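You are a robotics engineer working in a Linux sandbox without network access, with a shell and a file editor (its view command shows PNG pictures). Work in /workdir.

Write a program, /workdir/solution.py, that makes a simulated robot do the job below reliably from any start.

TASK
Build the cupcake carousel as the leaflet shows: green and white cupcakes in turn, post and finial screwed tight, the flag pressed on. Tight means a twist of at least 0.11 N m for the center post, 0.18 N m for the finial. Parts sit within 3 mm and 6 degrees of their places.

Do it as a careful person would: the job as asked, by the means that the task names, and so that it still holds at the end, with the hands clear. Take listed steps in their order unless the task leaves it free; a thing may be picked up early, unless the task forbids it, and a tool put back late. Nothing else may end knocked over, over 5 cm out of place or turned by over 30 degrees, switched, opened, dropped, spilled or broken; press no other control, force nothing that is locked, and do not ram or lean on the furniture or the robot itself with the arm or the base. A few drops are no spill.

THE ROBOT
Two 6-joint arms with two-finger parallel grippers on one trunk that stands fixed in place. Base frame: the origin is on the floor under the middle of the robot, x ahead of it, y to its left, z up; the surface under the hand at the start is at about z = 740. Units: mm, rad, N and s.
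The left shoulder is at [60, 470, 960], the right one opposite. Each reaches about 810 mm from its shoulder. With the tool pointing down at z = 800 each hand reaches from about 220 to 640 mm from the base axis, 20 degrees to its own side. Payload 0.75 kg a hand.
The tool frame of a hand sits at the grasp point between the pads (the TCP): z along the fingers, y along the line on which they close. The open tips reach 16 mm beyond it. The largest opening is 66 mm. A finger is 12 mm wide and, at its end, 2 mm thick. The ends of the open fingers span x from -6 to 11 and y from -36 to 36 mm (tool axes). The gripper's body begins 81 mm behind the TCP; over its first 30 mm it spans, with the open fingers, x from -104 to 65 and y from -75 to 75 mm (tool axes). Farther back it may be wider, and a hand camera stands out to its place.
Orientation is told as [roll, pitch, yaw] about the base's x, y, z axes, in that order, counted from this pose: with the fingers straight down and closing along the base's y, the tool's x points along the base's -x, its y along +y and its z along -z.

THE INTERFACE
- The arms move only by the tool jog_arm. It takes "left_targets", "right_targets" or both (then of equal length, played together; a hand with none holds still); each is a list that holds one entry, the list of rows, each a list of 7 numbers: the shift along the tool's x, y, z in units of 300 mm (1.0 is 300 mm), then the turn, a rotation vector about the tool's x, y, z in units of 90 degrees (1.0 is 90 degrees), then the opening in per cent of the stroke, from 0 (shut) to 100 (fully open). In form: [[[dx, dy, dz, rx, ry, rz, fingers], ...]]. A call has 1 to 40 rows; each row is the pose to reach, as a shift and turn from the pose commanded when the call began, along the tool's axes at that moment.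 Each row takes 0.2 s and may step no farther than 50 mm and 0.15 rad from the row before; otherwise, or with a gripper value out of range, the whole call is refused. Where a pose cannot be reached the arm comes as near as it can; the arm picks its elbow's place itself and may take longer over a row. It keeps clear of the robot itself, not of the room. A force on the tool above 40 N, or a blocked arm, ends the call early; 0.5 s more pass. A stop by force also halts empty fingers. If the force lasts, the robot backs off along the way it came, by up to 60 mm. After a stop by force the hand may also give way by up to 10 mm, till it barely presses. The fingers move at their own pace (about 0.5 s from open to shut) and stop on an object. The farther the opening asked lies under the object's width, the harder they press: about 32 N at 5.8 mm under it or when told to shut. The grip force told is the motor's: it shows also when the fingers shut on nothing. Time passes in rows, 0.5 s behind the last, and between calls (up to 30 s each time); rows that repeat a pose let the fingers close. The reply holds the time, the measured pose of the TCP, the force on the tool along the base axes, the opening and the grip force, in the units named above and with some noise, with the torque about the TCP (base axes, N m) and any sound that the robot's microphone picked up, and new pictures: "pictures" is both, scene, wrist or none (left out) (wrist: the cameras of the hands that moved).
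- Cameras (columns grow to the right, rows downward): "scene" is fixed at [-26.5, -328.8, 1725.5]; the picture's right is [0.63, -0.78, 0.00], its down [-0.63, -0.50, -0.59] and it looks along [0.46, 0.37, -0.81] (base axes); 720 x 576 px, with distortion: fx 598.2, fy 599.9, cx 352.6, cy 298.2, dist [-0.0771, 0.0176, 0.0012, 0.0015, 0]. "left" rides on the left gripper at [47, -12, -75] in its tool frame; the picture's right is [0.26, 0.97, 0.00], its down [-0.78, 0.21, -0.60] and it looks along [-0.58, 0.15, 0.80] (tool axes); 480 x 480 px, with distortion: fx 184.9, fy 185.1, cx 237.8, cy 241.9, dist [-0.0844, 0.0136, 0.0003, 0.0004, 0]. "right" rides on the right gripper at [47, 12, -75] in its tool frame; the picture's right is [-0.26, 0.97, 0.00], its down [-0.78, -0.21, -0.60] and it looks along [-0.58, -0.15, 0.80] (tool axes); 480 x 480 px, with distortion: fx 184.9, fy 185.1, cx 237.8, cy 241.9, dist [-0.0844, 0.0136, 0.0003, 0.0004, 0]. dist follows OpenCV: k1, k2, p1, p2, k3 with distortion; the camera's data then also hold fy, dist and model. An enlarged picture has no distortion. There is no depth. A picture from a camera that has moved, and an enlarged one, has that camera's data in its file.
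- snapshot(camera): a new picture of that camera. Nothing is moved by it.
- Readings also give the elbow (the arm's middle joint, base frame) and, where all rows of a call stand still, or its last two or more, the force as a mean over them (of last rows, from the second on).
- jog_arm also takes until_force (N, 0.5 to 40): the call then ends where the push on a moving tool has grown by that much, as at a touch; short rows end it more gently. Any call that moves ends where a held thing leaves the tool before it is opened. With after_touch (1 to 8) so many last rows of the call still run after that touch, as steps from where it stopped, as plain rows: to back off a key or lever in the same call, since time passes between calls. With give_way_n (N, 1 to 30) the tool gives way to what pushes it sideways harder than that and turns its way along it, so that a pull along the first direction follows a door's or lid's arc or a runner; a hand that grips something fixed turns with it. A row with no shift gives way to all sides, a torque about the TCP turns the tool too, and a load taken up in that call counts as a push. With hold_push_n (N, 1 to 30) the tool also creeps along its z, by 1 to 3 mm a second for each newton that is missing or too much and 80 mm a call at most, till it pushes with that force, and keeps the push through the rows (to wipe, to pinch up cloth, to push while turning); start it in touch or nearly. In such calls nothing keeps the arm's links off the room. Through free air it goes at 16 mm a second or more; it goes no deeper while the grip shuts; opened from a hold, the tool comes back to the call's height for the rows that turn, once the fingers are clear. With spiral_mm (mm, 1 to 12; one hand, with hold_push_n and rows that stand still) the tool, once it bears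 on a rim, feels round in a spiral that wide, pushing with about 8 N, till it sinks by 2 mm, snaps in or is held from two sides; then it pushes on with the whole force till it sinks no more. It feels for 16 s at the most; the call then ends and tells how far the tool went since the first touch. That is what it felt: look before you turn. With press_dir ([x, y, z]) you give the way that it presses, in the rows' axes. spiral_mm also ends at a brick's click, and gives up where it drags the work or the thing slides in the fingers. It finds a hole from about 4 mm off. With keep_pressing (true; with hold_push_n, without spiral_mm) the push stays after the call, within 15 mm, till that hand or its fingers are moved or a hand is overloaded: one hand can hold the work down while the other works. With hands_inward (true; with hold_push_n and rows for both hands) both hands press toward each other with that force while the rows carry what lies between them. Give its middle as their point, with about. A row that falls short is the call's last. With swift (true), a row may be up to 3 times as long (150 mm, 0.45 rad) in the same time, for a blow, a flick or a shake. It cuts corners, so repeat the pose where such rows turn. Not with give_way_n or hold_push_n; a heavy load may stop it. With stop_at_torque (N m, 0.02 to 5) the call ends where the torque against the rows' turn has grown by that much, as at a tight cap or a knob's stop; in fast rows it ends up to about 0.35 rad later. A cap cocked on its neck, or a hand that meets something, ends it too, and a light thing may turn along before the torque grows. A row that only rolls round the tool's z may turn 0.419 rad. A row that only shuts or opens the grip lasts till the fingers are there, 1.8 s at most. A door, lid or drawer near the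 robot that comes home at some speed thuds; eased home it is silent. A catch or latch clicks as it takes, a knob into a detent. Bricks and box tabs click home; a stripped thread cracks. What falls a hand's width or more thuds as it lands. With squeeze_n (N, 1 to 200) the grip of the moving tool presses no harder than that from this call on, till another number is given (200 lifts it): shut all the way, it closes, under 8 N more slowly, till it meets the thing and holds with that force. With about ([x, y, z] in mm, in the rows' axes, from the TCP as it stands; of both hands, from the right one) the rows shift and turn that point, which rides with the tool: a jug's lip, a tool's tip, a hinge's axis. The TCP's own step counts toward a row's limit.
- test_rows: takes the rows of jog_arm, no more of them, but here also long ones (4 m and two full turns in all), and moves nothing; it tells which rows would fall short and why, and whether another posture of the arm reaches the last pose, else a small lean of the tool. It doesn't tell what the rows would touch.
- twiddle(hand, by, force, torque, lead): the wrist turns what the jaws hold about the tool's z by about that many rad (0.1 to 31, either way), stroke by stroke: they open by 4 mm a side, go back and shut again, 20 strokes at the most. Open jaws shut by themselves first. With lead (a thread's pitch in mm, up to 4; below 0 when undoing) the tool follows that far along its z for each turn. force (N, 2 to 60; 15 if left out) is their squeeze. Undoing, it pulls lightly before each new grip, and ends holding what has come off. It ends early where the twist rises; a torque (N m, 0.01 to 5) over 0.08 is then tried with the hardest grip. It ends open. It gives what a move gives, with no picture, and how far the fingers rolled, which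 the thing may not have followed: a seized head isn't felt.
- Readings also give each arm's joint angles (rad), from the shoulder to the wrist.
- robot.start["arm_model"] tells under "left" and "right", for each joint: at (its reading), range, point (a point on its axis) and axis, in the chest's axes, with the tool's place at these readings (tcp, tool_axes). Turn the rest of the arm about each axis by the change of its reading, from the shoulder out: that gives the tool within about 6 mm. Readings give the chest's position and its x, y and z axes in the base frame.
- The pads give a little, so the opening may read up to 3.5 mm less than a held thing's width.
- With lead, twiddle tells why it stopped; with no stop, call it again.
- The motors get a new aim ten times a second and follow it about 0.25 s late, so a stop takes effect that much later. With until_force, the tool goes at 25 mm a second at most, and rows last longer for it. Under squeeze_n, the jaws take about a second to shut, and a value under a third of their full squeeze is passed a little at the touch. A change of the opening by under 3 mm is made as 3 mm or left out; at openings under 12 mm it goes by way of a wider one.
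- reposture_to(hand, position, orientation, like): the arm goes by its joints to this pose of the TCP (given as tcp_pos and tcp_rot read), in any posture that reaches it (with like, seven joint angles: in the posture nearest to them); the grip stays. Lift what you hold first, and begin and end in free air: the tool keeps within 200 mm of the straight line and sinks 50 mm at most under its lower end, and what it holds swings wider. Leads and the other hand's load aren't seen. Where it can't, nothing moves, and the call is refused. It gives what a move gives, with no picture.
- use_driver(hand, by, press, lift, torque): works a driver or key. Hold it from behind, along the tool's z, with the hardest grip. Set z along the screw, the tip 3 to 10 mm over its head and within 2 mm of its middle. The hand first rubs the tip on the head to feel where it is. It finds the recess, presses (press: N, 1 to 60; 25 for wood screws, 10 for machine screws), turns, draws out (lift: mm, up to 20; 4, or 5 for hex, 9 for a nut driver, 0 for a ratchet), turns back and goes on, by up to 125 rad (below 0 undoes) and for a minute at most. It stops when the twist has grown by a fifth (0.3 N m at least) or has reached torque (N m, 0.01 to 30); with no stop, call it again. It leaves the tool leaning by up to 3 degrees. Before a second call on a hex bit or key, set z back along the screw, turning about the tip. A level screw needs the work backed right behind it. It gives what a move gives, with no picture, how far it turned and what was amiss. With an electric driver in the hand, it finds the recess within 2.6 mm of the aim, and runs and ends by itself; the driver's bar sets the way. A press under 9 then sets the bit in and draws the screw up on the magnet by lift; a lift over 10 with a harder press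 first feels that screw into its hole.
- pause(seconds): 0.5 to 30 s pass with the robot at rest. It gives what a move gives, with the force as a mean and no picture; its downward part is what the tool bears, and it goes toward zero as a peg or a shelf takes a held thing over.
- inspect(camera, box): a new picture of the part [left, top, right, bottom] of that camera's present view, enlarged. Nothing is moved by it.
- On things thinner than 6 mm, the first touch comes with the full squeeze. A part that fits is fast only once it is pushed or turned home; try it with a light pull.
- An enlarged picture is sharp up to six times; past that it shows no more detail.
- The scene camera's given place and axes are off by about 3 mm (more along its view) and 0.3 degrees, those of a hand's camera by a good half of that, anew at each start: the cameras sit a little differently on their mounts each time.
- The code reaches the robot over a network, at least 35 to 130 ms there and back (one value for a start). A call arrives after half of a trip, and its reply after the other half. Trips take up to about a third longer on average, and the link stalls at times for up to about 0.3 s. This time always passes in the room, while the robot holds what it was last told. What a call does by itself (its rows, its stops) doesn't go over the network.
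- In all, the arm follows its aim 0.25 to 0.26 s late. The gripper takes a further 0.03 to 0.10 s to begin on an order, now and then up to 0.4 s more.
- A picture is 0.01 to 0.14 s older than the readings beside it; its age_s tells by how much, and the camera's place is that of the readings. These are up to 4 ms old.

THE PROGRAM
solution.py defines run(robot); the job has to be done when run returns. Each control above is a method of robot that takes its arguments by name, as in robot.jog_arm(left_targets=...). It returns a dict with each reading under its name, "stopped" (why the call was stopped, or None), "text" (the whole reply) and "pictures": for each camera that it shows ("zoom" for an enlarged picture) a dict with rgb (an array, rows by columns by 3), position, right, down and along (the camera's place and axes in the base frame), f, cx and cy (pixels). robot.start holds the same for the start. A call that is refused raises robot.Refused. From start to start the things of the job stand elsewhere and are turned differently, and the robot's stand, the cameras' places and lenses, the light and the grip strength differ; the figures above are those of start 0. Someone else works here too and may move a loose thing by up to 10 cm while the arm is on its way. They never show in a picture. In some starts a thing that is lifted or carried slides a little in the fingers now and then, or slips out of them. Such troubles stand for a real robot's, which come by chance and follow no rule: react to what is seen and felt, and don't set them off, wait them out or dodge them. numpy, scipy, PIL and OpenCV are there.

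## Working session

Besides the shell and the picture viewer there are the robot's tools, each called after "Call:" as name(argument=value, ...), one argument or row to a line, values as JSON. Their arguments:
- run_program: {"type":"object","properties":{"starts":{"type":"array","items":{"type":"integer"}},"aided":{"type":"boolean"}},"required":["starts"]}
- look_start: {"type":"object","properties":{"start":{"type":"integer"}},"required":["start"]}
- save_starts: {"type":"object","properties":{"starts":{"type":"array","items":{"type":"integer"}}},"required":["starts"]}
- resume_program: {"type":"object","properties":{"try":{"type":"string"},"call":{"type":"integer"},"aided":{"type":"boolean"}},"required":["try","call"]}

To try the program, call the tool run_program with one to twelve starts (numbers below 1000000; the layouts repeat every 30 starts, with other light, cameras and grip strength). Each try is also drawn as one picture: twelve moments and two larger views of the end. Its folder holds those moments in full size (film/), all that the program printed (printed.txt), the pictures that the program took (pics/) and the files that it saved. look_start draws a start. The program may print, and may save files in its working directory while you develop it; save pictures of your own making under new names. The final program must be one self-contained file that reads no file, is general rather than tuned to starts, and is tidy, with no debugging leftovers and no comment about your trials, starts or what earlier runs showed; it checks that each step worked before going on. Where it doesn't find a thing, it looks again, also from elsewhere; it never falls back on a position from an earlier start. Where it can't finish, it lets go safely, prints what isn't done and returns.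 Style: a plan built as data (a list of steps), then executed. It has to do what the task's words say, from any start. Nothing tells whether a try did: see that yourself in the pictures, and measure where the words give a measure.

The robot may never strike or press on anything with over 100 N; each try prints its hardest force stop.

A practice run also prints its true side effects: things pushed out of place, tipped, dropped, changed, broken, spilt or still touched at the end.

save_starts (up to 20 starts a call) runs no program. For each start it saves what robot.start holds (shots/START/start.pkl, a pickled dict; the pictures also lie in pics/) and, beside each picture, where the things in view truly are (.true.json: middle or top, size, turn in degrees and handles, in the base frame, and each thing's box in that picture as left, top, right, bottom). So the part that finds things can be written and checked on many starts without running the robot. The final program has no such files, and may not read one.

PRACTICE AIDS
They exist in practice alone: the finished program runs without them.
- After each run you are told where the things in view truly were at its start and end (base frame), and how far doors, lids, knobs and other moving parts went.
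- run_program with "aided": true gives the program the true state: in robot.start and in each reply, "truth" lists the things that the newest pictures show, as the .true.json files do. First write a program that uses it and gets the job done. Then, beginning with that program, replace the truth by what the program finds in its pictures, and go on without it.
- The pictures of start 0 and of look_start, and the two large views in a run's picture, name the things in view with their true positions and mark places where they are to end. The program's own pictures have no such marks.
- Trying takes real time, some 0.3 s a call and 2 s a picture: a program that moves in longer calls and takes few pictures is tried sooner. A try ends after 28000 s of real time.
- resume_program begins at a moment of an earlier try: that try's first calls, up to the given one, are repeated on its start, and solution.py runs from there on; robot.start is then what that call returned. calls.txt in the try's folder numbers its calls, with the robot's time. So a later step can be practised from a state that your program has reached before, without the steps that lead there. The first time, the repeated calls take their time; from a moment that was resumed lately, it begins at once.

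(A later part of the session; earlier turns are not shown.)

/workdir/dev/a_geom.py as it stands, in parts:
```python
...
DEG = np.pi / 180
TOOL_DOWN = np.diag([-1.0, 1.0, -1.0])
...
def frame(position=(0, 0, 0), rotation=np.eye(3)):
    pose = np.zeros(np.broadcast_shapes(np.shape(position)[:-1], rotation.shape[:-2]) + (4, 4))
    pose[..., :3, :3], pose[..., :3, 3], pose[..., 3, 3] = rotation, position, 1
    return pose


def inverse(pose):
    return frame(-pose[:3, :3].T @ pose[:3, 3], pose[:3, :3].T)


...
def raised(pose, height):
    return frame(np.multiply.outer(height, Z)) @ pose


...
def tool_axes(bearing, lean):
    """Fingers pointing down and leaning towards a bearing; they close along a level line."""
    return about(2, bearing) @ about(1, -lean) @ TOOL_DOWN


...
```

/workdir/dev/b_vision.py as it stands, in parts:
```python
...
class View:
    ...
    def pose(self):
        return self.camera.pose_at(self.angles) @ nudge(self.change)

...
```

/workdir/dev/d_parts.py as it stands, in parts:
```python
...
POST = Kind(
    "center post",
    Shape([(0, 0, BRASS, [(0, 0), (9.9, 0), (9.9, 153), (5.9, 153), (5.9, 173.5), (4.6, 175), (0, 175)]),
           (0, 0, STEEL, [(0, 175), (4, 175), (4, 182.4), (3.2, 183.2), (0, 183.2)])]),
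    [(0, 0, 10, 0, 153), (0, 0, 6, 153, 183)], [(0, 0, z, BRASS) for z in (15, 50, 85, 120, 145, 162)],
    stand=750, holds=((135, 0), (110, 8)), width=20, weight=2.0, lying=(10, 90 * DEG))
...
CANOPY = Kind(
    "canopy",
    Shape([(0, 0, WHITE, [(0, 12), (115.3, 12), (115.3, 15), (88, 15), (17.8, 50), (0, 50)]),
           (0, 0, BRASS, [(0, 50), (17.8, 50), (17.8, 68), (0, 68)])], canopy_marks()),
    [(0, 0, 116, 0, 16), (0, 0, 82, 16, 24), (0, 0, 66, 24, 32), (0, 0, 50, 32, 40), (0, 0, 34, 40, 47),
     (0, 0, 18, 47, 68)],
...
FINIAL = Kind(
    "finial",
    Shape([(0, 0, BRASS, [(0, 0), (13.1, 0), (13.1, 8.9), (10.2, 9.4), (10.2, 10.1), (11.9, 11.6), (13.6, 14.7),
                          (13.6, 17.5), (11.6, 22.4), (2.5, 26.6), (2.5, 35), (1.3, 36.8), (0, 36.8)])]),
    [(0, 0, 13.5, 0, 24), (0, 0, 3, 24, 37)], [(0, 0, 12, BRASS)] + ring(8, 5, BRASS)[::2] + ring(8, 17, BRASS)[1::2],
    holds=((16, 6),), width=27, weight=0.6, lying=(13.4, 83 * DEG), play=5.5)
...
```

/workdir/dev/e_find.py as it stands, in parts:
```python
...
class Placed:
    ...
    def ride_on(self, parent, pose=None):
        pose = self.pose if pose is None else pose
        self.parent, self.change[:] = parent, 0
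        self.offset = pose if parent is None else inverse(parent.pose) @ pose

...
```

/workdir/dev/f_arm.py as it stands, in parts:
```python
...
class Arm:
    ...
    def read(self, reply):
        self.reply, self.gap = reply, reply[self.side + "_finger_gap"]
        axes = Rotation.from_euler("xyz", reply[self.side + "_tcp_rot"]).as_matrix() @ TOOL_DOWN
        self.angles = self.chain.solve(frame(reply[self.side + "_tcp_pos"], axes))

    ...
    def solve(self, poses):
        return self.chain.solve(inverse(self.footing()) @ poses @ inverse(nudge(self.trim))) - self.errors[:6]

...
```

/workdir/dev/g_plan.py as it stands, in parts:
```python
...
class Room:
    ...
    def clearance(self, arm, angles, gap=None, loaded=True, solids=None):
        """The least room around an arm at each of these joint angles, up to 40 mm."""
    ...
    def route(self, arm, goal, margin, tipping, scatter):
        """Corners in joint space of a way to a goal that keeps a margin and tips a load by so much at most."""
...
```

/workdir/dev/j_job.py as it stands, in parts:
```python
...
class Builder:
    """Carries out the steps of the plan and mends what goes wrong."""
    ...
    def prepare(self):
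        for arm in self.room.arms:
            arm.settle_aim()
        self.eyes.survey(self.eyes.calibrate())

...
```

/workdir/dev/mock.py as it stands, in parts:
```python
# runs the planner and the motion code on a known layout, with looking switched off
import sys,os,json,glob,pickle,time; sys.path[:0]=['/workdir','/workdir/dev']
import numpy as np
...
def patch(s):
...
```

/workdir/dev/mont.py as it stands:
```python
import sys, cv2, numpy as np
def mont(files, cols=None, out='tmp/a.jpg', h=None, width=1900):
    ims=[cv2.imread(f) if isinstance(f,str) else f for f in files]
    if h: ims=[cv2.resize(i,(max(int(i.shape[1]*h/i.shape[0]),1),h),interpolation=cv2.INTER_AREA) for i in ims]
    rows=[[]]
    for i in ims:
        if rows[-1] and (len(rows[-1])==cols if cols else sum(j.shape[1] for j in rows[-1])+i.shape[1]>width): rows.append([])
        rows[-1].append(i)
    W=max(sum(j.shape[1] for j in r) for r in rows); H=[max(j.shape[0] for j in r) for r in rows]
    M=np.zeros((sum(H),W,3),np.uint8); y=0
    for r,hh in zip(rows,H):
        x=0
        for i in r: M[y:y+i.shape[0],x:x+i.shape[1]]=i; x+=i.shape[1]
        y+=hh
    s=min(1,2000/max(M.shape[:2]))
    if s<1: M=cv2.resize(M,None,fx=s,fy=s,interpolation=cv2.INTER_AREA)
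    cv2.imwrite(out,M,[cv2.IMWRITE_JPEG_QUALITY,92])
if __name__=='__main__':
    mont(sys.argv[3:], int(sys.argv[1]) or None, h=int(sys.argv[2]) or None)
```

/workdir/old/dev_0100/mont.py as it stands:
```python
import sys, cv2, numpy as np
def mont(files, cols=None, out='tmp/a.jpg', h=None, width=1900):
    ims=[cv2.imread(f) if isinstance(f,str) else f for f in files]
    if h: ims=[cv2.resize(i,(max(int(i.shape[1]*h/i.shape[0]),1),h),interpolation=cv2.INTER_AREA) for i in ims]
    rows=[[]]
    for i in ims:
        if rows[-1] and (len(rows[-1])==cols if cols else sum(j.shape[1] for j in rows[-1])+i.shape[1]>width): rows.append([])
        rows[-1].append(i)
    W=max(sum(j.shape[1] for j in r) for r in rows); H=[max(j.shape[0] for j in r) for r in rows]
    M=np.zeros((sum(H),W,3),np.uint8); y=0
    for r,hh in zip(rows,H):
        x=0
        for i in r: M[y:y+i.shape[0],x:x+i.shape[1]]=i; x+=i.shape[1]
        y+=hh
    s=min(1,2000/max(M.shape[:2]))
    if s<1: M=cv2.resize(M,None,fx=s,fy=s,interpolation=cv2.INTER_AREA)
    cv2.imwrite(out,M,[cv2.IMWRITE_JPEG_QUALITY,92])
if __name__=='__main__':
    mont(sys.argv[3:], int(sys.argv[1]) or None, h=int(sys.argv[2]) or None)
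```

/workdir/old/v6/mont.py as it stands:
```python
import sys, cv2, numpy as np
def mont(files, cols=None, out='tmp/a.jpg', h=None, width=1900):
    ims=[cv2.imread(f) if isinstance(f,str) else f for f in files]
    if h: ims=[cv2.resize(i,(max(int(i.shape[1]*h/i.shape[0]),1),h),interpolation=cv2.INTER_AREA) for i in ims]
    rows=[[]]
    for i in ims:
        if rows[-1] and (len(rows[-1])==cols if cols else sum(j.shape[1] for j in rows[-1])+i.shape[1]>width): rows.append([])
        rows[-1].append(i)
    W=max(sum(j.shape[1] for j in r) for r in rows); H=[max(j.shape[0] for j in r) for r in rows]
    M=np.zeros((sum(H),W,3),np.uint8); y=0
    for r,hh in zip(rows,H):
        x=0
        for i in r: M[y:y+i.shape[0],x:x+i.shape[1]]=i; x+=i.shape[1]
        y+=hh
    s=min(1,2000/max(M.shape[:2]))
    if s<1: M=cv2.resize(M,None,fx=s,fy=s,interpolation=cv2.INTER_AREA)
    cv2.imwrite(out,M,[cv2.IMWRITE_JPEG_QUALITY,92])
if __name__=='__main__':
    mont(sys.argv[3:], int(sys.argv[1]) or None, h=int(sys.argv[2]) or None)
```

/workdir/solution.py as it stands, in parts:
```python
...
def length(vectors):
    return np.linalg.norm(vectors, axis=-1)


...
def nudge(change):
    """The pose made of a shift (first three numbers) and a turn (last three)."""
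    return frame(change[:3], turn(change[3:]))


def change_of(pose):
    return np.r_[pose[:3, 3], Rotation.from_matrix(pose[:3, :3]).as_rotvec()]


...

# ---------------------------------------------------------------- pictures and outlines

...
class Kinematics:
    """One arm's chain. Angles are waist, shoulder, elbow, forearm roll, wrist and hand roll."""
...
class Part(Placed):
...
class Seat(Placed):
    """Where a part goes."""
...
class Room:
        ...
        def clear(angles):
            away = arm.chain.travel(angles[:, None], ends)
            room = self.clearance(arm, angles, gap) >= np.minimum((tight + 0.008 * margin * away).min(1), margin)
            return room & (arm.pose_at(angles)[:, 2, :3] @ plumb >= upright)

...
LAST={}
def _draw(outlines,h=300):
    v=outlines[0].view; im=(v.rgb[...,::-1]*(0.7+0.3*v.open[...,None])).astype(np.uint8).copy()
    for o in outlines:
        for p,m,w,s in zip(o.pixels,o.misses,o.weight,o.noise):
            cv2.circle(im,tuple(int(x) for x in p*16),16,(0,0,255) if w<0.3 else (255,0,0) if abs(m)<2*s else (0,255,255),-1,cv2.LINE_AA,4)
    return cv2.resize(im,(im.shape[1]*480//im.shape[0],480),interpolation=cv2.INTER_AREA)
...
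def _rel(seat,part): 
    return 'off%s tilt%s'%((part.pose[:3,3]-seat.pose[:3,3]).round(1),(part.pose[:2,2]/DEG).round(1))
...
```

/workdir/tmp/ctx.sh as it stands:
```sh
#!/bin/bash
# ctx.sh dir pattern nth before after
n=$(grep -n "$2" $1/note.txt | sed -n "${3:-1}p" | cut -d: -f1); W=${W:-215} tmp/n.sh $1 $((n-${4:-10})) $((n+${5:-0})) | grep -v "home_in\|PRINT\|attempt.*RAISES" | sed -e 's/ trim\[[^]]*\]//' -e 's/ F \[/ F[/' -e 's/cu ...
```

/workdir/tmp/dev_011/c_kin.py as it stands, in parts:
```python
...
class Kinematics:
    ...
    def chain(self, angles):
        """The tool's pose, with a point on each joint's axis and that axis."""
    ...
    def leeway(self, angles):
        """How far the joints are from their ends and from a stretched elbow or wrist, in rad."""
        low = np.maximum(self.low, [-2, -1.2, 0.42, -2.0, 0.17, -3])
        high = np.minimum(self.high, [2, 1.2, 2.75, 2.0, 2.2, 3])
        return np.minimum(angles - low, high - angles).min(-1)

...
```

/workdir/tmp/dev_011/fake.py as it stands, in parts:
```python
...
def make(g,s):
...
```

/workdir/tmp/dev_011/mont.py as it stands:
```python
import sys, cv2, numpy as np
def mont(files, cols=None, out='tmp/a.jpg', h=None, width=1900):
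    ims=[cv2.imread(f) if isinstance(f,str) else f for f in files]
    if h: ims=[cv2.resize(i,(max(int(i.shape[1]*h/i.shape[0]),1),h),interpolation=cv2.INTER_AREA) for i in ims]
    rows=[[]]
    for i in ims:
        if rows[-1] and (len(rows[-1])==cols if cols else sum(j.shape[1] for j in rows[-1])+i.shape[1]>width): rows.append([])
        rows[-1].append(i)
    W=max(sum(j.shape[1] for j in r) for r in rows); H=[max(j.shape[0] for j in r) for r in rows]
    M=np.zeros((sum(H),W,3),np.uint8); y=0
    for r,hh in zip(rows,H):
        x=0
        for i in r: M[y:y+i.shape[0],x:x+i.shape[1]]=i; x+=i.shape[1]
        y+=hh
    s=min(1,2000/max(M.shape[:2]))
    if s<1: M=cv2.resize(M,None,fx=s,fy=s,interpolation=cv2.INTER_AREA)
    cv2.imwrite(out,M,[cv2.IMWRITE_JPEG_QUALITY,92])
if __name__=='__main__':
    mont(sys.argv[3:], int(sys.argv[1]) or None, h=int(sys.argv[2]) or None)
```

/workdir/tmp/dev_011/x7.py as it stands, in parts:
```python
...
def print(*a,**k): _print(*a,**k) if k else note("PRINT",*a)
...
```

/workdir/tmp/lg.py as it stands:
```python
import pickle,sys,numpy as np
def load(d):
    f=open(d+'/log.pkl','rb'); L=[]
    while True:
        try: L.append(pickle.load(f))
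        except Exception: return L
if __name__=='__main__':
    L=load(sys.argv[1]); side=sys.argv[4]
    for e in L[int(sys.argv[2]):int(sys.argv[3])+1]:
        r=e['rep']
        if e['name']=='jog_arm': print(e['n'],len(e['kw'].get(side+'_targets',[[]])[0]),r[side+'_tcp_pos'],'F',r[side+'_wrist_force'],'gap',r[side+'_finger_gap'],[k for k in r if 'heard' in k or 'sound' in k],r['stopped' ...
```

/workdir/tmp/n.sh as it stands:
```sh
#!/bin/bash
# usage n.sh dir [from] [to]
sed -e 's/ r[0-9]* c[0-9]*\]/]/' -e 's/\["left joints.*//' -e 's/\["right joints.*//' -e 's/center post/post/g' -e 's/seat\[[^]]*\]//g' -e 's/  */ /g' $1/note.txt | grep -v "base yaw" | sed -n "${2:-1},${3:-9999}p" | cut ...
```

View /workdir/tmp/a.jpg

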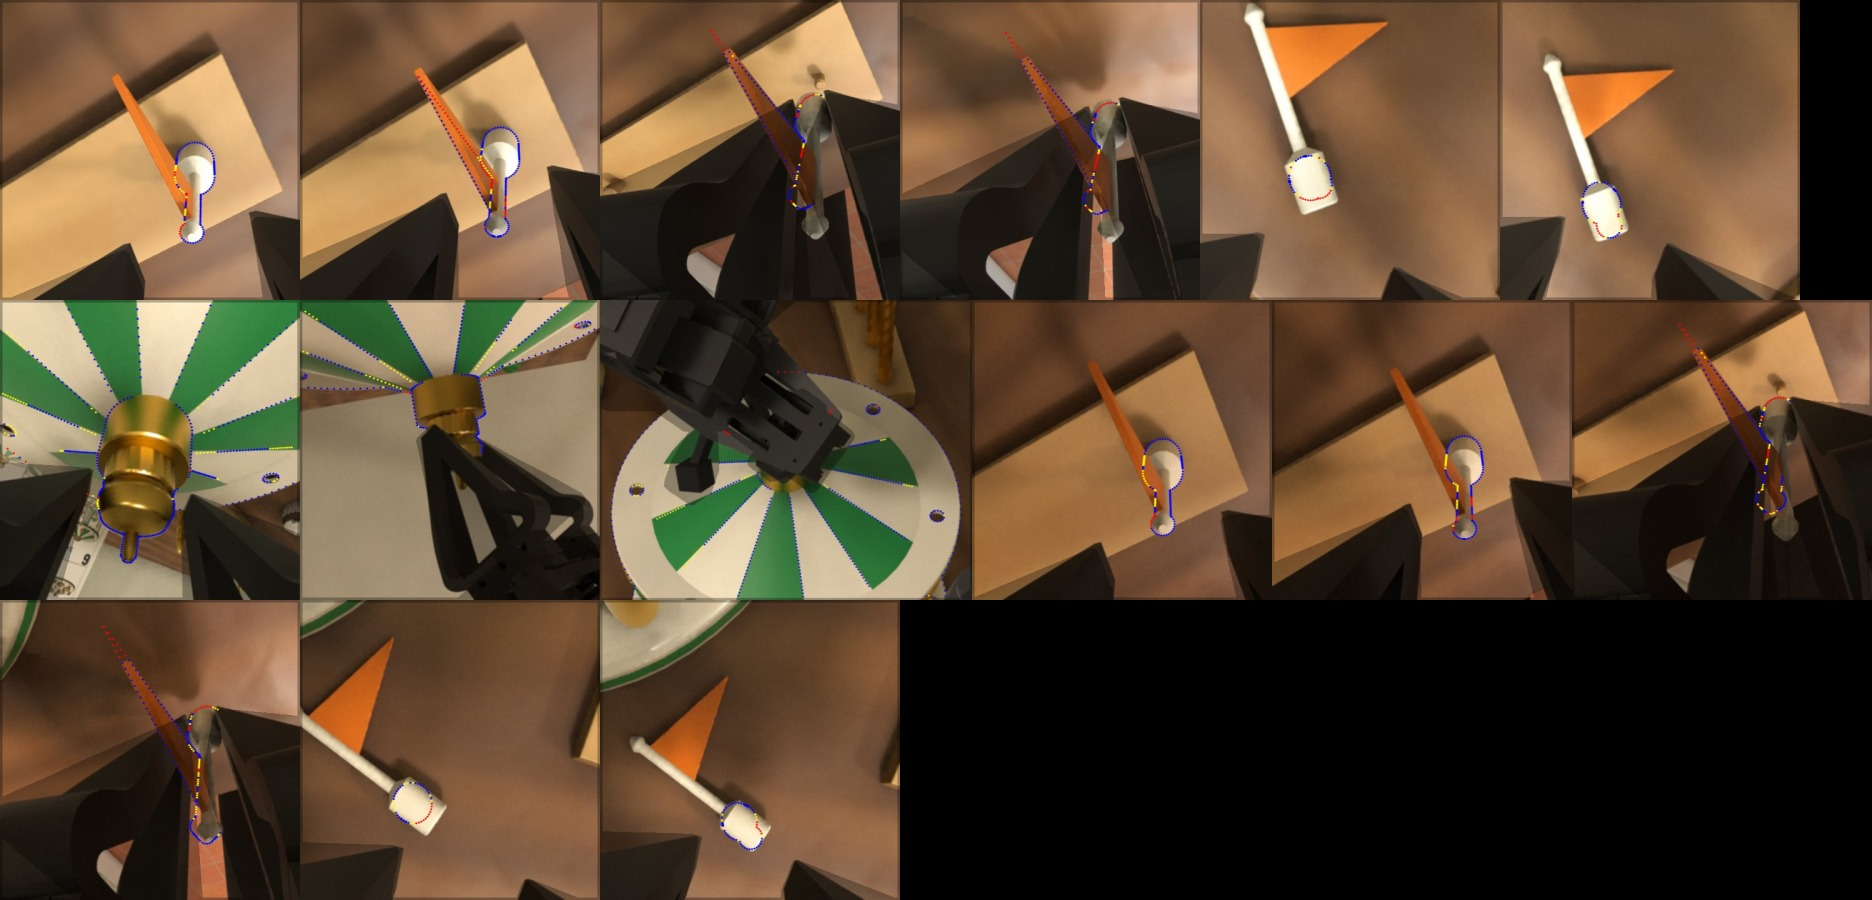

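```bash
cd /workdir; W=175 tmp/ctx.sh runs/012_start1 "needs another grip" 1 8 14; echo; W=175 tmp/ctx.sh runs/012_start19 "does not go into" 1 22 0; echo; W=175 tmp/ctx.sh runs/012_start13 "does not go into" 1 9 0;  echo; W=175 tmp/ctx.sh runs/012_start7 "can't be put" 1 8 0; W=175 tmp/ctx.sh runs/012_start7 "does not go into" 1 6 0
```

```text
[331 422s] press right 3.00 -> None off[0.9 1.1 0.3] tilt[-0.6 -0.5] F[1.4, 1.3, -2.2]
[334 422s] check_seat right canopy -> (0.75 0.84) off[-0.2 0.8 0.5] tilt[-0.2 -0.4] grip[1.8 0.1 0.3][-0.2 -0.5 -0.3] gap35.4 base[496.4 3.2] 
[339 426s] check_seat right canopy -> (0.75 0.83) off[-0.2 0.5 0.5] tilt[-0.1 -0.1] grip[1.8 0.1 0.3][-0.2 -0.5 -0.3] gap46.4 base[496.4 3.3]
[339 426s] >> attempt finial2
[343 433s] check_part right finial True -> 0.87  true finial[1. 4. 3.] slant86
[343 433s] look_closely finial -> None 
[343 433s] choose [1] [0] -> (left finial T[-3.6 0. 20.8] lean37 ) 
[346 451s] check_part left finial -> 0.93  true finial[-1. 5. 2.] slant82
[346 451s] >> mend finial2 [1]
[346 451s] >> attempt finial2
[349 458s] check_part right finial True -> 0.85  true finial[1. 4. 3.] slant86
[349 458s] look_closely finial -> None 
[349 458s] choose [1] [0] -> (left finial T[-3.6 0. 20.8] lean37 ) 
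[351 461s] check_part left finial -> 0.92  true finial[-1. 4. 2.] slant82
[351 461s] >> mend finial2 [2]
[351 461s] >> attempt finial2
[354 462s] check_part right finial True -> 0.86  true finial[1. 5. 3.] slant86
[354 462s] look_closely finial -> None 
[354 462s] choose [1] [0] -> (left finial T[-5.9 0. 17. ] lean80 ) 


[300 424s] line err [ 0.2 -0.6 0.4] off[ 2.3 0.8 24.4] tilt[-0.8 -0.3] F[1.6, 2.7, -3.2]
[303 424s] check_seat right canopy -> (0.73 0.85) off[-2.8 -1.3 25. ] tilt[4.2 2.8] grip[ 2.7 -0.3 0.3][ -0.1 -12.2 -0.3] gap35.4 base[449.3 
[304 426s] line err [1.7 0.7 1.2] off[ 1.6 0.9 21.2] tilt[-0.1 0. ] F[5.1, 8.1, -2.5]
[308 431s] line err [-0.1 -0.3 0.4] off[-0.4 -0.3 9.4] tilt[0. 0.1] F[-2.4, -4.2, -1.6]
[309 432s] line err [0.2 0.3 3.9] off[0.2 0.3 3.9] tilt[-0.2 0.2] F[-1.9, -1.7, 2.1]
[311 434s] press right 3.00 -> None off[-0.3 -1.1 2. ] tilt[-0.2 0.6] F[0.9, 0.8, -3.1]
[314 434s] check_seat right canopy -> (0.75 0.82) off[-2.5 -2.2 1.5] tilt[2.1 2.2] grip[ 3.2 -0.2 0.3][ 0. -14.9 -0.5] gap35.4 base[449.3 51
[315 437s] line err [ 0.2 -1.4 0.5] off[-2.3 -3.8 40.5] tilt[2.2 2.4] F[0.8, -0.4, -5.3]
[315 437s] put right (3.00) RAISES the canopy does not go into its place

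[268 354s] check_part right canopy -> 0.90  true canopy[-6. 2. 6.] slant0
[270 358s] shut_on right canopy -> None gap 35.0 force 32.5
[272 360s] check_grip right -> 0.82 grip[0.7 0.9 1.8][-0.1 0.2 0. ] gap35.0
[272 360s] placing right -> (0.66 T[496.4 140.8 931.1] lean-65) 
[279 393s] check_grip right -> 0.31 grip[-6.4 0.9 4.6][ 0.3 38.2 -1.2] gap32.8
[282 393s] check_seat right canopy -> (0.84 0.79) off[11. 26.1 47.4] tilt[-10.5 -24.9] grip[-4.8 1.3 2.1][ 1.7 28.4 -1.8] gap32.8 base[500.9 
[282 393s] placing right -> (-0.92 T[505.4 146.8 935.5] lean-37) 
[282 393s] put right (3.00) RAISES the canopy can't be put there as it is held
[312 434s] line err [ 0.4 -0.6 -0.8] off[ 0.4 -0.7 8.1] tilt[0. 0.1] F[-4.1, -5.1, 0.5]
[313 435s] line err [0.3 0.5 0.9] off[0.2 0.6 0.9] tilt[ 0.1 -0.1] F[-3.4, -3.2, 2.1]
[315 437s] press right 3.00 -> None off[1.9 3.3 6.8] tilt[-0.1 -0.4] F[-6.6, -5.8, -0.2]
[318 437s] check_seat right canopy -> (0.70 0.88) off[0.4 1.1 6.1] tilt[-0.6 -0.7] grip[-1. 1.2 -1.5][ 1.4 0.6 -1. ] gap32.8 base[501.1 148
[319 440s] line err [1.4 0.4 1. ] off[ 1.8 1.8 41.1] tilt[-0.6 -0.9] F[0.2, -1.1, -4.3]
[319 440s] put right (3.00) RAISES the canopy does not go into its placesed: invalid option -- '1'
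Usage: sed [OPTION]... {script-only-if-no-other-script} [input-file]...

  -n, --quiet, --silent
                 suppress automatic printing of pattern space
      --debug
                 annotate program execution
  -e script, --expression=script
                 add the script to the commands to be executed
  -f script-file, --file=script-file
                 add the contents of script-file to the commands to be executed
  --follow-symlinks
                 follow symlinks when processing in place
  -i[SUFFIX], --in-place[=SUFFIX]
                 edit files in place (makes backup if SUFFIX supplied)
  -l N, --line-length=N
                 specify the desired line-wrap length for the 'l' command
  --posix
                 disable all GNU extensions.
  -E, -r, --regexp-extended
                 use extended regular expressions in the script
                 (for portability use POSIX -E).
  -s, --separate
                 consider files as separate rather than as a single,
                 continuous long stream.
      --sandbox
                 operate in sandbox mode (disable e/r/w commands).
  -u, --unbuffered
                 load minimal amounts of data from the input files and flush
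                 the output buffers more often
  -z, --null-data
                 separate lines by NUL characters
      --help     display this help and exit
      --version  output version information and exit

If no -e, --expression, -f, or --file option is given, then the first
non-option argument is taken as the sed script to interpret.  All
remaining arguments are names of input files; if no input files are
specified, then the standard input is read.

GNU sed home page: <https://www.gnu.org/software/sed/>.
General help using GNU software: <https://www.gnu.org/gethelp/>.
```

```bash
cd /workdir; W=175 tmp/ctx.sh runs/012_start16 "no free way" 1 6 18; echo; W=175 tmp/ctx.sh runs/012_start14 "is not where" 1 6 0; W=175 tmp/ctx.sh runs/012_start3 "is not where" 1 7 0; for s in 0 1 19; do grep "stroke \[" runs/012_start$s/note.txt | sed 's/.*stroke //' | awk 'NR%5==0 || /2[0-9]|3[0-9]/' | tr -d ' ' | tr '\n' ' '; echo; echo; done
```

```text
[298 416s] check_part left finial -> 0.93  true finial[-1. 5. 2.] slant85
[300 417s] check_part left finial -> 0.93  true finial[-1. 5. 2.] slant85
[302 421s] shut_on left finial -> None gap 26.1 force 29.6
[304 424s] check_grip left -> 0.80 grip[0.2 0.9 0.1][ 0.1 -0.9 -0.2] gap26.1
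[304 424s] placing left -> (0.37 T[445. 96.9 954.4] lean36) 
[307 438s] go left [ 1.01 0.68 0.95 -0.68 1.57 1.78] 120 RAISES the left arm has no free way
[307 438s] put left (3.00) RAISES the left arm has no free way
[307 438s] >> mend finial2 [1]
[308 438s] check_grip left -> 0.81 grip[0.2 0.9 0.1][ 0. -1.3 -0.1] gap26.1
[308 438s] >> attempt finial2
[308 438s] placing left -> (0.36 T[445. 96.9 954.4] lean36) 
[310 455s] go left [ 1.01 0.68 0.95 -0.67 1.57 1.78] 120 RAISES the left arm has no free way
[310 455s] put left (3.00) RAISES the left arm has no free way
[310 455s] >> mend finial2 [2]
[311 455s] check_grip left -> 0.79 grip[0.2 0.9 0.2][-0.1 -1.7 -0. ] gap26.1
[311 455s] placing left -> (0.47 T[297.4 -22.6 759.7] lean35) 
[311 455s] placing left -> (0.54 T[396.4 -99. 759.7] lean35) 
[311 455s] placing left -> (-0.62 T[497.1 -97.7 759.7] lean35) 
[311 455s] placing left -> (-0.23 T[307. -17.7 757.2] lean-64) 
[311 455s] placing left -> (-0.31 T[306.5 -15.5 755.7] lean-63) 

[289 358s] shut_on left post -> None gap 18.9 force 33.1
[294 363s] stroke [15, 29]
[297 363s] check_seat left post -> (0.91 0.90) off[0.1 0.1 0.5] tilt[ 0.1 -0. ] grip[ 0.3 0.3 -2.8][-0.2 0.6 0.2] gap33.8 base[494.7 51. ] mid[
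[298 365s] >> attempt canopy1
[298 365s] choose [1] [0] -> (right canopy T[-1.8 -4.4 67.4] lean-37 ) 
[300 374s] check_part right canopy -> 0.02  true canopy[-20. 62. 5.] slant0
[301 393s] check_seat right canopy -> (0.81 0.83) off[-0.5 0.7 1.2] tilt[-0.1 0.1] grip[1.9 0.9 0.1][-0.1 -0. 0.2] gap35.1 base[442.3 98.7] 
[306 397s] check_seat right canopy -> (0.84 0.81) off[-0.5 0.4 1. ] tilt[0. 0.2] grip[1.9 0.9 0.1][-0.1 -0. 0.2] gap46.0 base[442.3 98.6] mi
[306 397s] >> attempt finial2
[310 407s] check_part right finial True -> 0.03  true finial[ -5. -38. 2.] slant0
[313 412s] check_part right finial True -> 0.13  true finial[ -5. -38. 2.] slant0
[316 420s] check_part right finial True -> 0.25  true finial[ -5. -38. 2.] slant0
[317 420s] check_part right finial -> 0.05  true finial[ -5. -38. 2.] slant0
[317 420s] look_closely finial RAISES the finial is not where it was
[4,10,6,5,8,6,3,6,6,9,8,10] [25] [24] [10,7,7,9,6,9,9,5,10,12,9,12] [8,4,5,5,8,8,9,10,10,13,11,7] [29,50] [31,26,36] 

[8,10,3,3,5,5] [5,7,3,7,6,4] [5,5,3,7,5,3] [1,3,6,6,20,23] [12,27] [8,8,7,4,8] [8,5,4,9,10] [5,6,8,7,9] [7,5,4,7,3] [8,6,5,5,5] [9,10,5,9,6] [8,9,7,14,33] [38] [34] 

[6,7,-2,8,8,-3] [3,5,6,5,4,6] [4,3,1,6,5,7] [25] [22] [3,5,7,9,7] [4,5,7,7,9] [10,2,2,7,12] [7,6,5,10,9] [12,5,6,5,6] [7,8,8,3,5] [5,6,13,22,34] [31,29,25,37] 
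```

```bash
cd /workdir; W=185 tmp/n.sh runs/012_start19 4 22 | sed -e 's/ trim\[[^]]*\]//' -e 's/mid\[.*//'; cat > tmp/r16.py <<'EOF'
import sys; sys.argv=sys.argv[:1]; sys.path[:0]=['/workdir/dev','/workdir/tmp']
from lg import load
L=load('/workdir/runs/012_start16')
exec(open('/workdir/dev/mock.py').read())
patch(16); R=fake.make(g,16); b=Builder(R); S.REC=None; b.prepare(); room=b.room
for a in room.arms: a.read(L[307]['rep']); print(a.angles, a.pose[:3,3],a.pose[:3,2])
for a in room.arms: print('304',a.chain.solve(frame(L[304]['rep'][a.side+'_tcp_pos'], Rotation.from_euler("xyz", L[304]['rep'][a.side + "_tcp_rot"]).as_matrix() @ TOOL_DOWN)), a.parking)
base=room.parts[0]
for p in room.parts:
    if p.kind is POST: p.ride_on(None,base.pose)
    if p.kind is CANOPY: p.ride_on(None,raised(base.pose,106))
    if p.kind is FINIAL: fin=p
arm=room.arms[0]; arm.opening=0
grip=frame(Z*16,tool_axes(0.,37*DEG))@frame(-6*Z)
arm.grip.ride_on(arm,arm.pose); fin.ride_on(arm.grip,arm.pose@inverse(grip)); arm.load=fin
goal=np.array([1.01,0.68,0.95,-0.68,1.57,1.78])
print(room.clearance(arm,np.array([arm.angles,goal]),arm.gap), arm.chain.leeway(arm.angles))
for m,t,s in ((16, 0.55, [0.15]), (16, 1.0, [0.15, 0.3]), (9, 2.5, [0.07, 0.15, 0.3, 0.5])):
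    for k in range(3): print(m,room.route(arm,goal,m,t,s))
EOF
timeout 200 python3 tmp/r16.py
```

```text
[61 77s] survey [22] -> None 
[61 77s] >> attempt post0
[61 77s] choose [1] [0] -> (right post T[ 0. 0. 135.] lean22 ) 
[63 91s] check_part right post -> 0.84 
[65 93s] check_part right post -> 0.88 
[66 95s] home_in T[ 354.7 -168.8 883.1] lean22 -> 1.42 
[67 97s] shut_on right post -> None gap 19.1 force 24.8
[69 99s] check_grip right -> 0.74 grip[-1.4 0.4 0.9][ 1. 0.3 -0.7] gap19.1
[69 99s] placing right -> (0.77 T[492.9 0.5 895.5] lean23) 
[72 106s] check_grip right -> 0.74 grip[-1.2 0.4 0.9][ 1. 0.1 -0.7] gap19.1
[75 106s] check_seat right post -> (0.70 0.91) off[ 0.1 0.4 23.3] tilt[-0.6 -0.4] grip[-0.3 0.5 0.3][ 0.9 -0.2 -0.7] gap19.1 base[493.7 1.7] 
[76 108s] line err [-0.3 1.3 1.2] off[-0.2 1.8 15.2] tilt[-0.1 -0.2] F [-6.8, -8.0, -1.4]
[79 110s] home_in T[493.9 1.2 909.4] lean22 [ 50.58 -2.19 125.58] -> 2.16 
[80 112s] line err [1.1 0.2 2.1] off[1.6 0.6 5.6] tilt[-0.2 -0.2] F [-1.4, -0.4, -0.3]
[82 114s] press right 3.00 -> None off[1.7 1.1 7.1] tilt[-0.3 -0.3] F[0.9, 0.3, -1.9]
[85 114s] check_seat right post -> (0.69 0.90) off[0.1 0.6 9.5] tilt[0.3 0.1] grip[-1. 0.6 -1.7][ 0.9 0.3 -0.7] gap19.1 base[493.7 1.8] 
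[86 116s] line err [ 0.4 -0.2 2.6] off[ 1. 0.6 22.6] tilt[ 0. -0.] F [0.0, -0.1, -4.0]
[86 116s] put right (3.00) RAISES the post does not go into its place
[86 116s] attempt post0 RAISES the post does not go into its placeTraceback (most recent call last):
  File "/workdir/tmp/r16.py", line 7, in <module>
    for a in room.arms: print('304',a.chain.solve(frame(L[304]['rep'][a.side+'_tcp_pos'], Rotation.from_euler("xyz", L[304]['rep'][a.side + "_tcp_rot"]).as_matrix() @ TOOL_DOWN)), a.parking)
                                                        ~~~~~~~~~~~~~^^^^^^^^^^^^^^^^^^^
KeyError: 'left_tcp_pos'
```

```bash
cd /workdir; cat > tmp/pr.py <<'EOF'
import sys; sys.path[:0]=['tmp','.']
from lg import *
import solution as S
np.set_printoptions(precision=1,suppress=True,linewidth=200)
def show(d,a,b,side):
    L=load(d); ch=S.Kinematics(L[0]['rep'],side)
    for e in L[a:b+1]:
        r=e['rep']
        if e['name']!='jog_arm': continue
        rows=np.array(e['kw'][side+'_targets'][0]); aim,push=e['aims'][side=='right']
        T=S.frame(r[side+'_tcp_pos'],S.Rotation.from_euler("xyz",r[side+"_tcp_rot"]).as_matrix()@S.TOOL_DOWN); q=ch.solve(T)
        print(e['n'],len(rows),'last',rows[-1,:3]*300,rows[-1,3:6]*90,'aim',ch.pose(aim)[:3,3],'pos',np.array(r[side+'_tcp_pos']),'aim-q',(aim-q)*1000,'F',r[side+'_wrist_force'],'t',r['time_s'])
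show('runs/012_start7',311,315,'right'); print(); show('runs/012_start19',76,82,'right'); print(); show('runs/012_start13',682,699,'right')
EOF
timeout 100 python3 tmp/pr.py; sed -i "/^for a in room.arms: print('304'/d" tmp/r16.py; timeout 200 python3 tmp/r16.py
```

```text
311 2 last [13.9  0.3 -7. ] [-0.3  1.4 -0.5] aim [493.8 143.4 986.2] pos [493.3 141.7 946. ] aim-q [  2.7 -47.9  -4.6   7.6 -14.4  -8.4] F [9.5, 8.5, -3.7] t 431.9
312 7 last [-29.5   1.5  13.3] [ 0.2 -1.5  0.6] aim [494.9 143.8 953.8] pos [493.8 141.1 935. ] aim-q [  0.7 -13.4 -16.8  12.5  -2.3  -7.5] F [-4.1, -5.1, 0.5] t 433.9
313 3 last [-8.8  2.4  3.4] [-0.1 -0.   0. ] aim [496.7 142.5 944.3] pos [493.6 142.3 927.9] aim-q [ -2.8 -16.1  -6.3  13.5  -5.9 -13.5] F [-3.4, -3.2, 2.1] t 435.0
314 2 last [-4.8 -2.3  2.3] [ 0.2 -0.6  0. ] aim [494.4 143.6 939.1] pos [494.1 143.  928.1] aim-q [  0.5 -15.6   5.8  17.9  -9.  -19.3] F [-7.6, -7.9, 3.3] t 435.9
315 2 last [21.4  0.5 -7.3] [-0.3  1.8 -0.2] aim [496.4 145.4 961.5] pos [495.2 144.6 933.6] aim-q [ -0.2 -35.9   3.9  24.2 -12.2 -20.3] F [-6.6, -5.8, -0.2] t 437.4

76 3 last [ 1.2 -4.3  7.8] [0.3 0.4 0.1] aim [500.1   1.5 925.1] pos [495.2  -0.6 908.1] aim-q [ -3.  -15.8 -17.4  -1.5  -4.6  -2.2] F [-6.8, -8.0, -1.4] t 107.7
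77 1 last [ -2.1  -2.3 -10.2] [ 0.2 -0.6  0.4] aim [500.3  -1.6 935.4] pos [495.1  -2.2 904.6] aim-q [ -6.7 -39.6 -14.7   4.5   2.3   1.1] F [7.5, 8.8, -0.8] t 108.7
78 1 last [2.2 0.5 9.7] [-0.3  0.8 -0.1] aim [501.3   0.1 925.6] pos [495.3  -2.4 903.3] aim-q [ -7.  -12.  -41.8   9.6  14.9  -2.3] F [-1.8, -2.2, -1.3] t 109.5
79 1 last [-0.3  0.1 -0.8] [-0.1  0.   0.1] aim [501.3   0.1 926.4] pos [495.   -1.6 908.5] aim-q [ -5.  -14.4 -22.6  -1.1  -3.2  -0.8] F [-6.4, -6.8, -2.3] t 110.3
80 6 last [ 8.8  4.9 15.6] [ 0.   0.6 -0.5] aim [496.3   2.1 908.7] pos [496.6  -1.8 898.5] aim-q [  4.1 -12.6  -4.6   1.2  -5.3  -0.5] F [-1.4, -0.4, -0.3] t 112.1
81 2 last [-1.4 -3.  -3.5] [ 0.1 -0.3  0.3] aim [498.4   0.  912.5] pos [496.7  -2.  898.2] aim-q [ -1.  -18.8  -5.2   4.1  -3.1  -1.6] F [0.7, 0.4, -0.1] t 113.1
82 2 last [ -7.2  -0.1 -10.2] [ 0.1 -1.3  0. ] aim [500.4   1.9 924.7] pos [496.5  -1.5 900. ] aim-q [ -0.8 -28.9 -15.4  -0.5  -3.8   0.5] F [0.9, 0.3, -1.9] t 114.3

682 6 last [-14.5  -0.6  23.5] [ 0.6 -1.4  0.3] aim [429.5  40.2 993.4] pos [428.1  40.8 984. ] aim-q [ -2.9 -10.6  -7.6   1.3   4.1  -4.3] F [1.7, 3.8, 3.0] t 913.7
683 4 last [-9.  -2.4  9. ] [ 0.5 -1.7  0.1] aim [426.9  38.1 980.8] pos [428.1  40.9 982.8] aim-q [ 0.2 -1.7  3.9 -7.9 12.5 -2.3] F [3.8, 5.0, 9.9] t 915.2
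684 2 last [ 15.6   1.5 -16.8] [-0.9  3.  -0.1] aim [ 428.9   42.2 1003.3] pos [428.3  41.  983.1] aim-q [  0.5 -25.1 -10.6   0.6  -2.    1.1] F [-1.0, -1.3, -0.6] t 916.2
688 5 last [-24.9  -3.   24.8] [ 1.4 -4.4  0.3] aim [425.5  36.3 968.7] pos [428.2  40.7 982.3] aim-q [ 0.9  8.5 17.6 -9.5 10.9 -3.5] F [1.4, 0.7, 12.7] t 918.6
689 2 last [ 22.6   2.4 -26.4] [-1.4  4.2 -0.2] aim [ 429.    42.  1002.8] pos [428.6  41.5 986.3] aim-q [  0.3 -26.6   3.6   1.3 -12.5   1. ] F [-5.4, -5.7, -1.4] t 919.7
693 6 last [-30.8  -4.   29.9] [ 1.9 -5.8  0.2] aim [424.3  34.3 960.6] pos [428.4  40.7 982.4] aim-q [ 0.3 15.9 25.6 -9.5 16.8 -5.5] F [3.6, 5.0, 15.5] t 922.3
694 2 last [ 27.7   3.  -33.1] [-1.9  5.2 -0.3] aim [ 429.1   42.  1003. ] pos [428.4  40.8 982.9] aim-q [  0.4 -25.7  -8.6   0.5  -4.6   0.7] F [1.5, 0.9, -0.6] t 923.4
698 8 last [-41.4  -5.8  40.2] [ 2.5 -7.4  0.6] aim [422.4  31.1 946.4] pos [428.4  40.5 982.1] aim-q [  1.8  33.9  28.9 -19.5  31.1   0.9] F [5.1, 8.5, 19.4] t 926.4
699 3 last [ 35.6   3.6 -45.2] [-2.4  7.3 -0.6] aim [ 429.1   41.8 1002.6] pos [427.9  40.6 981.3] aim-q [ -0.5 -25.  -13.9   1.   -0.8  -0.9] F [-0.7, -1.4, -4.5] t 927.7
```

```bash
cd /workdir; sed -i 's/\bprint(/S._print(/g' tmp/r16.py; timeout 200 python3 tmp/r16.py
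```

```text
[0.88 0.56 2.07 1.76 0.55 0.88] [270.4  51.4 783. ] [-0.08 -0.72 -0.69]
[-0.35 -0.57  2.22  0.    1.48 -0.  ] [ 237.3 -534.4 1020.6] [ 0.  0. -1.]
[10.78 17.87] 0.23713667372054403
16 None
16 None
16 None
16 None
16 None
16 None
9 [[ 0.88  0.56  2.07  1.76  0.55  0.88]
 [ 0.86  0.57  2.06  1.75  0.54  0.92]
 [ 0.7   0.26  2.27  0.06  0.88  2.27]
 [ 0.83  0.28  1.9   0.03  1.14  2.05]
 [ 1.08  0.26  1.64 -0.69  1.4   2.  ]
 [ 1.03  0.48  1.29 -0.68  1.47  1.89]
 [ 1.01  0.68  0.95 -0.68  1.57  1.78]]
9 None
9 [[ 0.88  0.56  2.07  1.76  0.55  0.88]
 [ 0.74  0.52  2.2   1.62  0.65  0.86]
 [ 0.76  0.43  2.33  1.95  0.56  0.64]
 [ 0.77  0.07  2.51  1.58  0.6   0.98]
 [ 0.85  0.07  2.21  1.19  0.61  1.53]
 [ 0.9   0.05  1.82  0.79  0.81  1.91]
 [ 0.94  0.33  1.62  0.17  1.2   2.1 ]
 [ 1.03  0.44  1.48 -0.09  1.31  2.06]
 [ 1.03  0.48  1.29 -0.68  1.47  1.89]
 [ 1.01  0.68  0.95 -0.68  1.57  1.78]]
```

```bash
cd /workdir; cat > tmp/off.py <<'EOF'
# replays the dumped looks at the flag
import sys,glob,pickle,os; sys.path[:0]=['/workdir','/workdir/tmp','/workdir/dev']
import numpy as np, cv2, importlib.util
from lg import load
os.makedirs('/workdir/tmp/off',exist_ok=True); os.chdir('/workdir/tmp/off')
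import solution as S
from mont import mont
K={k.name:k for k in [S.BASE,*S.STOCK]}
class Stub:
    n=0; t=0; truth=None; shots=None
    def __init__(s,start): s.start=start
    def nxt(s,camera,**k):
        p=dict(s.q.pop(0)[1]); p['rgb']=cv2.imdecode(p['rgb'],1); return dict(pictures={'zoom':p,camera:p})
    snapshot=inspect=nxt
BS={}
def builder(d):
    if d not in BS:
        st=load(d)[0]['rep']
        for p in st['pictures'].values(): p['rgb']=np.zeros((576,720,3) if p['f']>400 else (480,480,3),np.uint8)
        R=Stub(st); S.REC=R; BS[d]=(R,S.Builder(R))
    R,b=BS[d]; S.REC=R; S.B=b; S.ARMS=b.room.arms; return R,b
def restore(b,st):
    A=b.room.arms; P=[S.Part(K[n],o) for n,o,*_ in st['parts']]
    ref=lambda r: None if r is None else P[r] if isinstance(r,int) else A[r=='right'].grip
    for p,(n,o,c,r,d) in zip(P,st['parts']): p.parent=ref(r); p.change[:]=c; p.done=d
    for a,s in zip(A,st['arms']): a.angles=s['angles']; a.errors[:]=s['errors']; a.trim[:]=s['trim']; a.gap=s['gap']; a.grip.offset=s['grip'][0]; a.grip.change[:]=s['grip'][1]; a.load=ref(s['load'])
    for c,(e,t) in zip((A[0].camera,A[1].camera,b.eyes.scene),st['cams']): c.errors[:]=e; c.tint=t
    b.room.parts=P; b.eyes.base=P[0]; return P
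def replay(f,reset_grip=False):
    d=pickle.load(open(f,'rb')); R,b=builder(os.path.dirname(f)); P=restore(b,d['before']); arm=b.room.arms[d['arm']=='right']; part=P[d['part']]
    if reset_grip: arm.grip.offset=np.eye(4); arm.grip.change[:]=0
    R.q=list(d['shots']); args=[S.Seat(x[0],P[x[1]],x[2]) if isinstance(x,tuple) else x for x in d['args']]
    before=part.pose; S.LAST.clear(); keep={}
    fn=RAW[d['name']]; r=fn(b.eyes,arm,*([] if d['name']=='check_grip' else [part]),*args)
    return d,r,before,part,arm,args,S.LAST.get('O')
import re
src=open('/workdir/solution.py').read()
def raw(name):
    f=getattr(S.Eyes,name)
    while f.__name__!=name: f=[c.cell_contents for c in f.__closure__ if callable(c.cell_contents) and getattr(c.cell_contents,'__name__','') in('g',name)][0]
    return f
RAW={n:raw(n) for n in('check_part','check_grip','check_seat')}
if __name__=='__main__':
    ims=[]; tot=[]
    for f in sorted(glob.glob('/workdir/runs/%s_start*/s0*.pkl'%sys.argv[1])):
        if pickle.load(open(f,'rb'))['name']!=sys.argv[2]: continue
        d,r,before,part,arm,args,O=replay(f,sys.argv[2]=='check_grip')
        c=S.change_of(arm.grip.offset@S.nudge(arm.grip.change))
        if sys.argv[2]=='check_grip': print(f[18:-4],'%.2f (%.2f)'%(r,d['result']),c[:3].round(1),(c[3:]/S.DEG).round(1)); tot.append((r,S.length(c[:3])))
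        elif sys.argv[2]=='check_seat': print(f[18:-4],'%.2f (%.2f)'%(r[0],d['result'][0]),S._rel(args[0],part),'held' if arm.load else '')
        else: print(f[18:-4],'%.2f (%.2f)'%(r,d['result']),(part.pose[:3,3]-before[:3,3]).round(1))
        ims.append(np.hstack([S._draw(o) for o in O]))
    if tot: print(np.mean(tot,0))
    mont(ims[:int(sys.argv[3]) if len(sys.argv)>3 else 40],None,'/workdir/tmp/a.jpg',300)
EOF
timeout 250 python3 tmp/off.py 012 check_grip
```

```text
start0/s0588 0.73 (0.73) [ 0.6  0.9 -0.9] [0.3 0.8 1.1]
start0/s0592 0.67 (0.67) [ 0.9  0.5 -1.9] [0.2 0.9 1.2]
start0/s0595 0.75 (0.78) [ 1.4 -0.4 -4.5] [0.4 1.4 1.5]
start1/s0718 0.53 (0.53) [ 0.8 -0.1  0.1] [-0.1  0.1  0.3]
start1/s0720 0.53 (0.53) [ 0.7  0.1 -0.6] [-0.1 -0.   0.3]
start13/s0673 0.85 (0.85) [-0.  -0.2 -0.2] [-0.3 -0.1 -0. ]
start13/s0677 0.79 (0.79) [ 0.2  0.1 -0.6] [-0.4  0.1 -0.1]
start14/s0729 0.53 (0.53) [ 0.5 -0.2  0.3] [-0.   0.1  0.4]
start14/s0733 0.53 (0.54) [ 0.7  0.3 -0.5] [-0.2  0.3  0.2]
start16/s0623 0.50 (0.50) [ 0.4 -0.2 -1. ] [ 0.2  0.4 -0.1]
start16/s0628 0.57 (0.57) [ 0.2  0.1 -1.9] [ 0.1 -0.1 -0.3]
start19/s0712 0.67 (0.67) [0.2 0.4 0.7] [ 0.4 -0.1  0.8]
start19/s0716 0.66 (0.67) [ 0.3  0.4 -0.5] [0.5 0.  0.9]
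start3/s0630 0.51 (0.51) [ 0.6  0.9 -0.4] [-0.5 -1.9  0.3]
start3/s0634 0.48 (0.52) [1.4 0.8 0.3] [-0.5  0.1  0.6]
start5/s0641 0.52 (0.52) [ 1.8  0.9 -0.4] [0.8 0.3 0.5]
start5/s0643 0.55 (0.54) [ 5.   1.5 -3.3] [ 0.1 -4.5  0.3]
start5/s0694 0.73 (0.73) [-0.8  0.7 -0.5] [ 0.1 -0.1 -1.8]
start5/s0696 0.73 (0.74) [-0.6  0.6 -1.2] [-0.  -0.3 -1.8]
start5/s0713 0.69 (0.69) [1.3 0.4 0. ] [-0.  -0.7  0.1]
start5/s0716 0.53 (0.52) [ 4.9  0.7 -0.4] [-0.1 -3.7  0.3]
start7/s0661 0.73 (0.73) [ 0.3  0.3 -1.3] [ 0.5 -0.3  0.6]
start7/s0663 0.76 (0.77) [ 0.8 -0.3 -3.1] [ 0.6 -0.1  0.9]
start9/s0609 0.51 (0.51) [ 3.3  1.5 -1. ] [0.2 1.4 0.4]
start9/s0611 0.52 (0.54) [ 6.6  2.2 -5.3] [-0.1 -2.3  0.3]
start9/s0727 0.79 (0.79) [-1.3  0.9  0.3] [-0.1  1.8 -1.2]
start9/s0729 0.72 (0.73) [-1.   0.9 -0.4] [-0.   1.2 -1.1]
start9/s0749 0.77 (0.77) [0.9 0.7 0.7] [-0.  -1.   0.7]
start9/s0752 0.23 (0.29) [0. 0. 0.] [0. 0. 0.]
[0.62 2.01]
```

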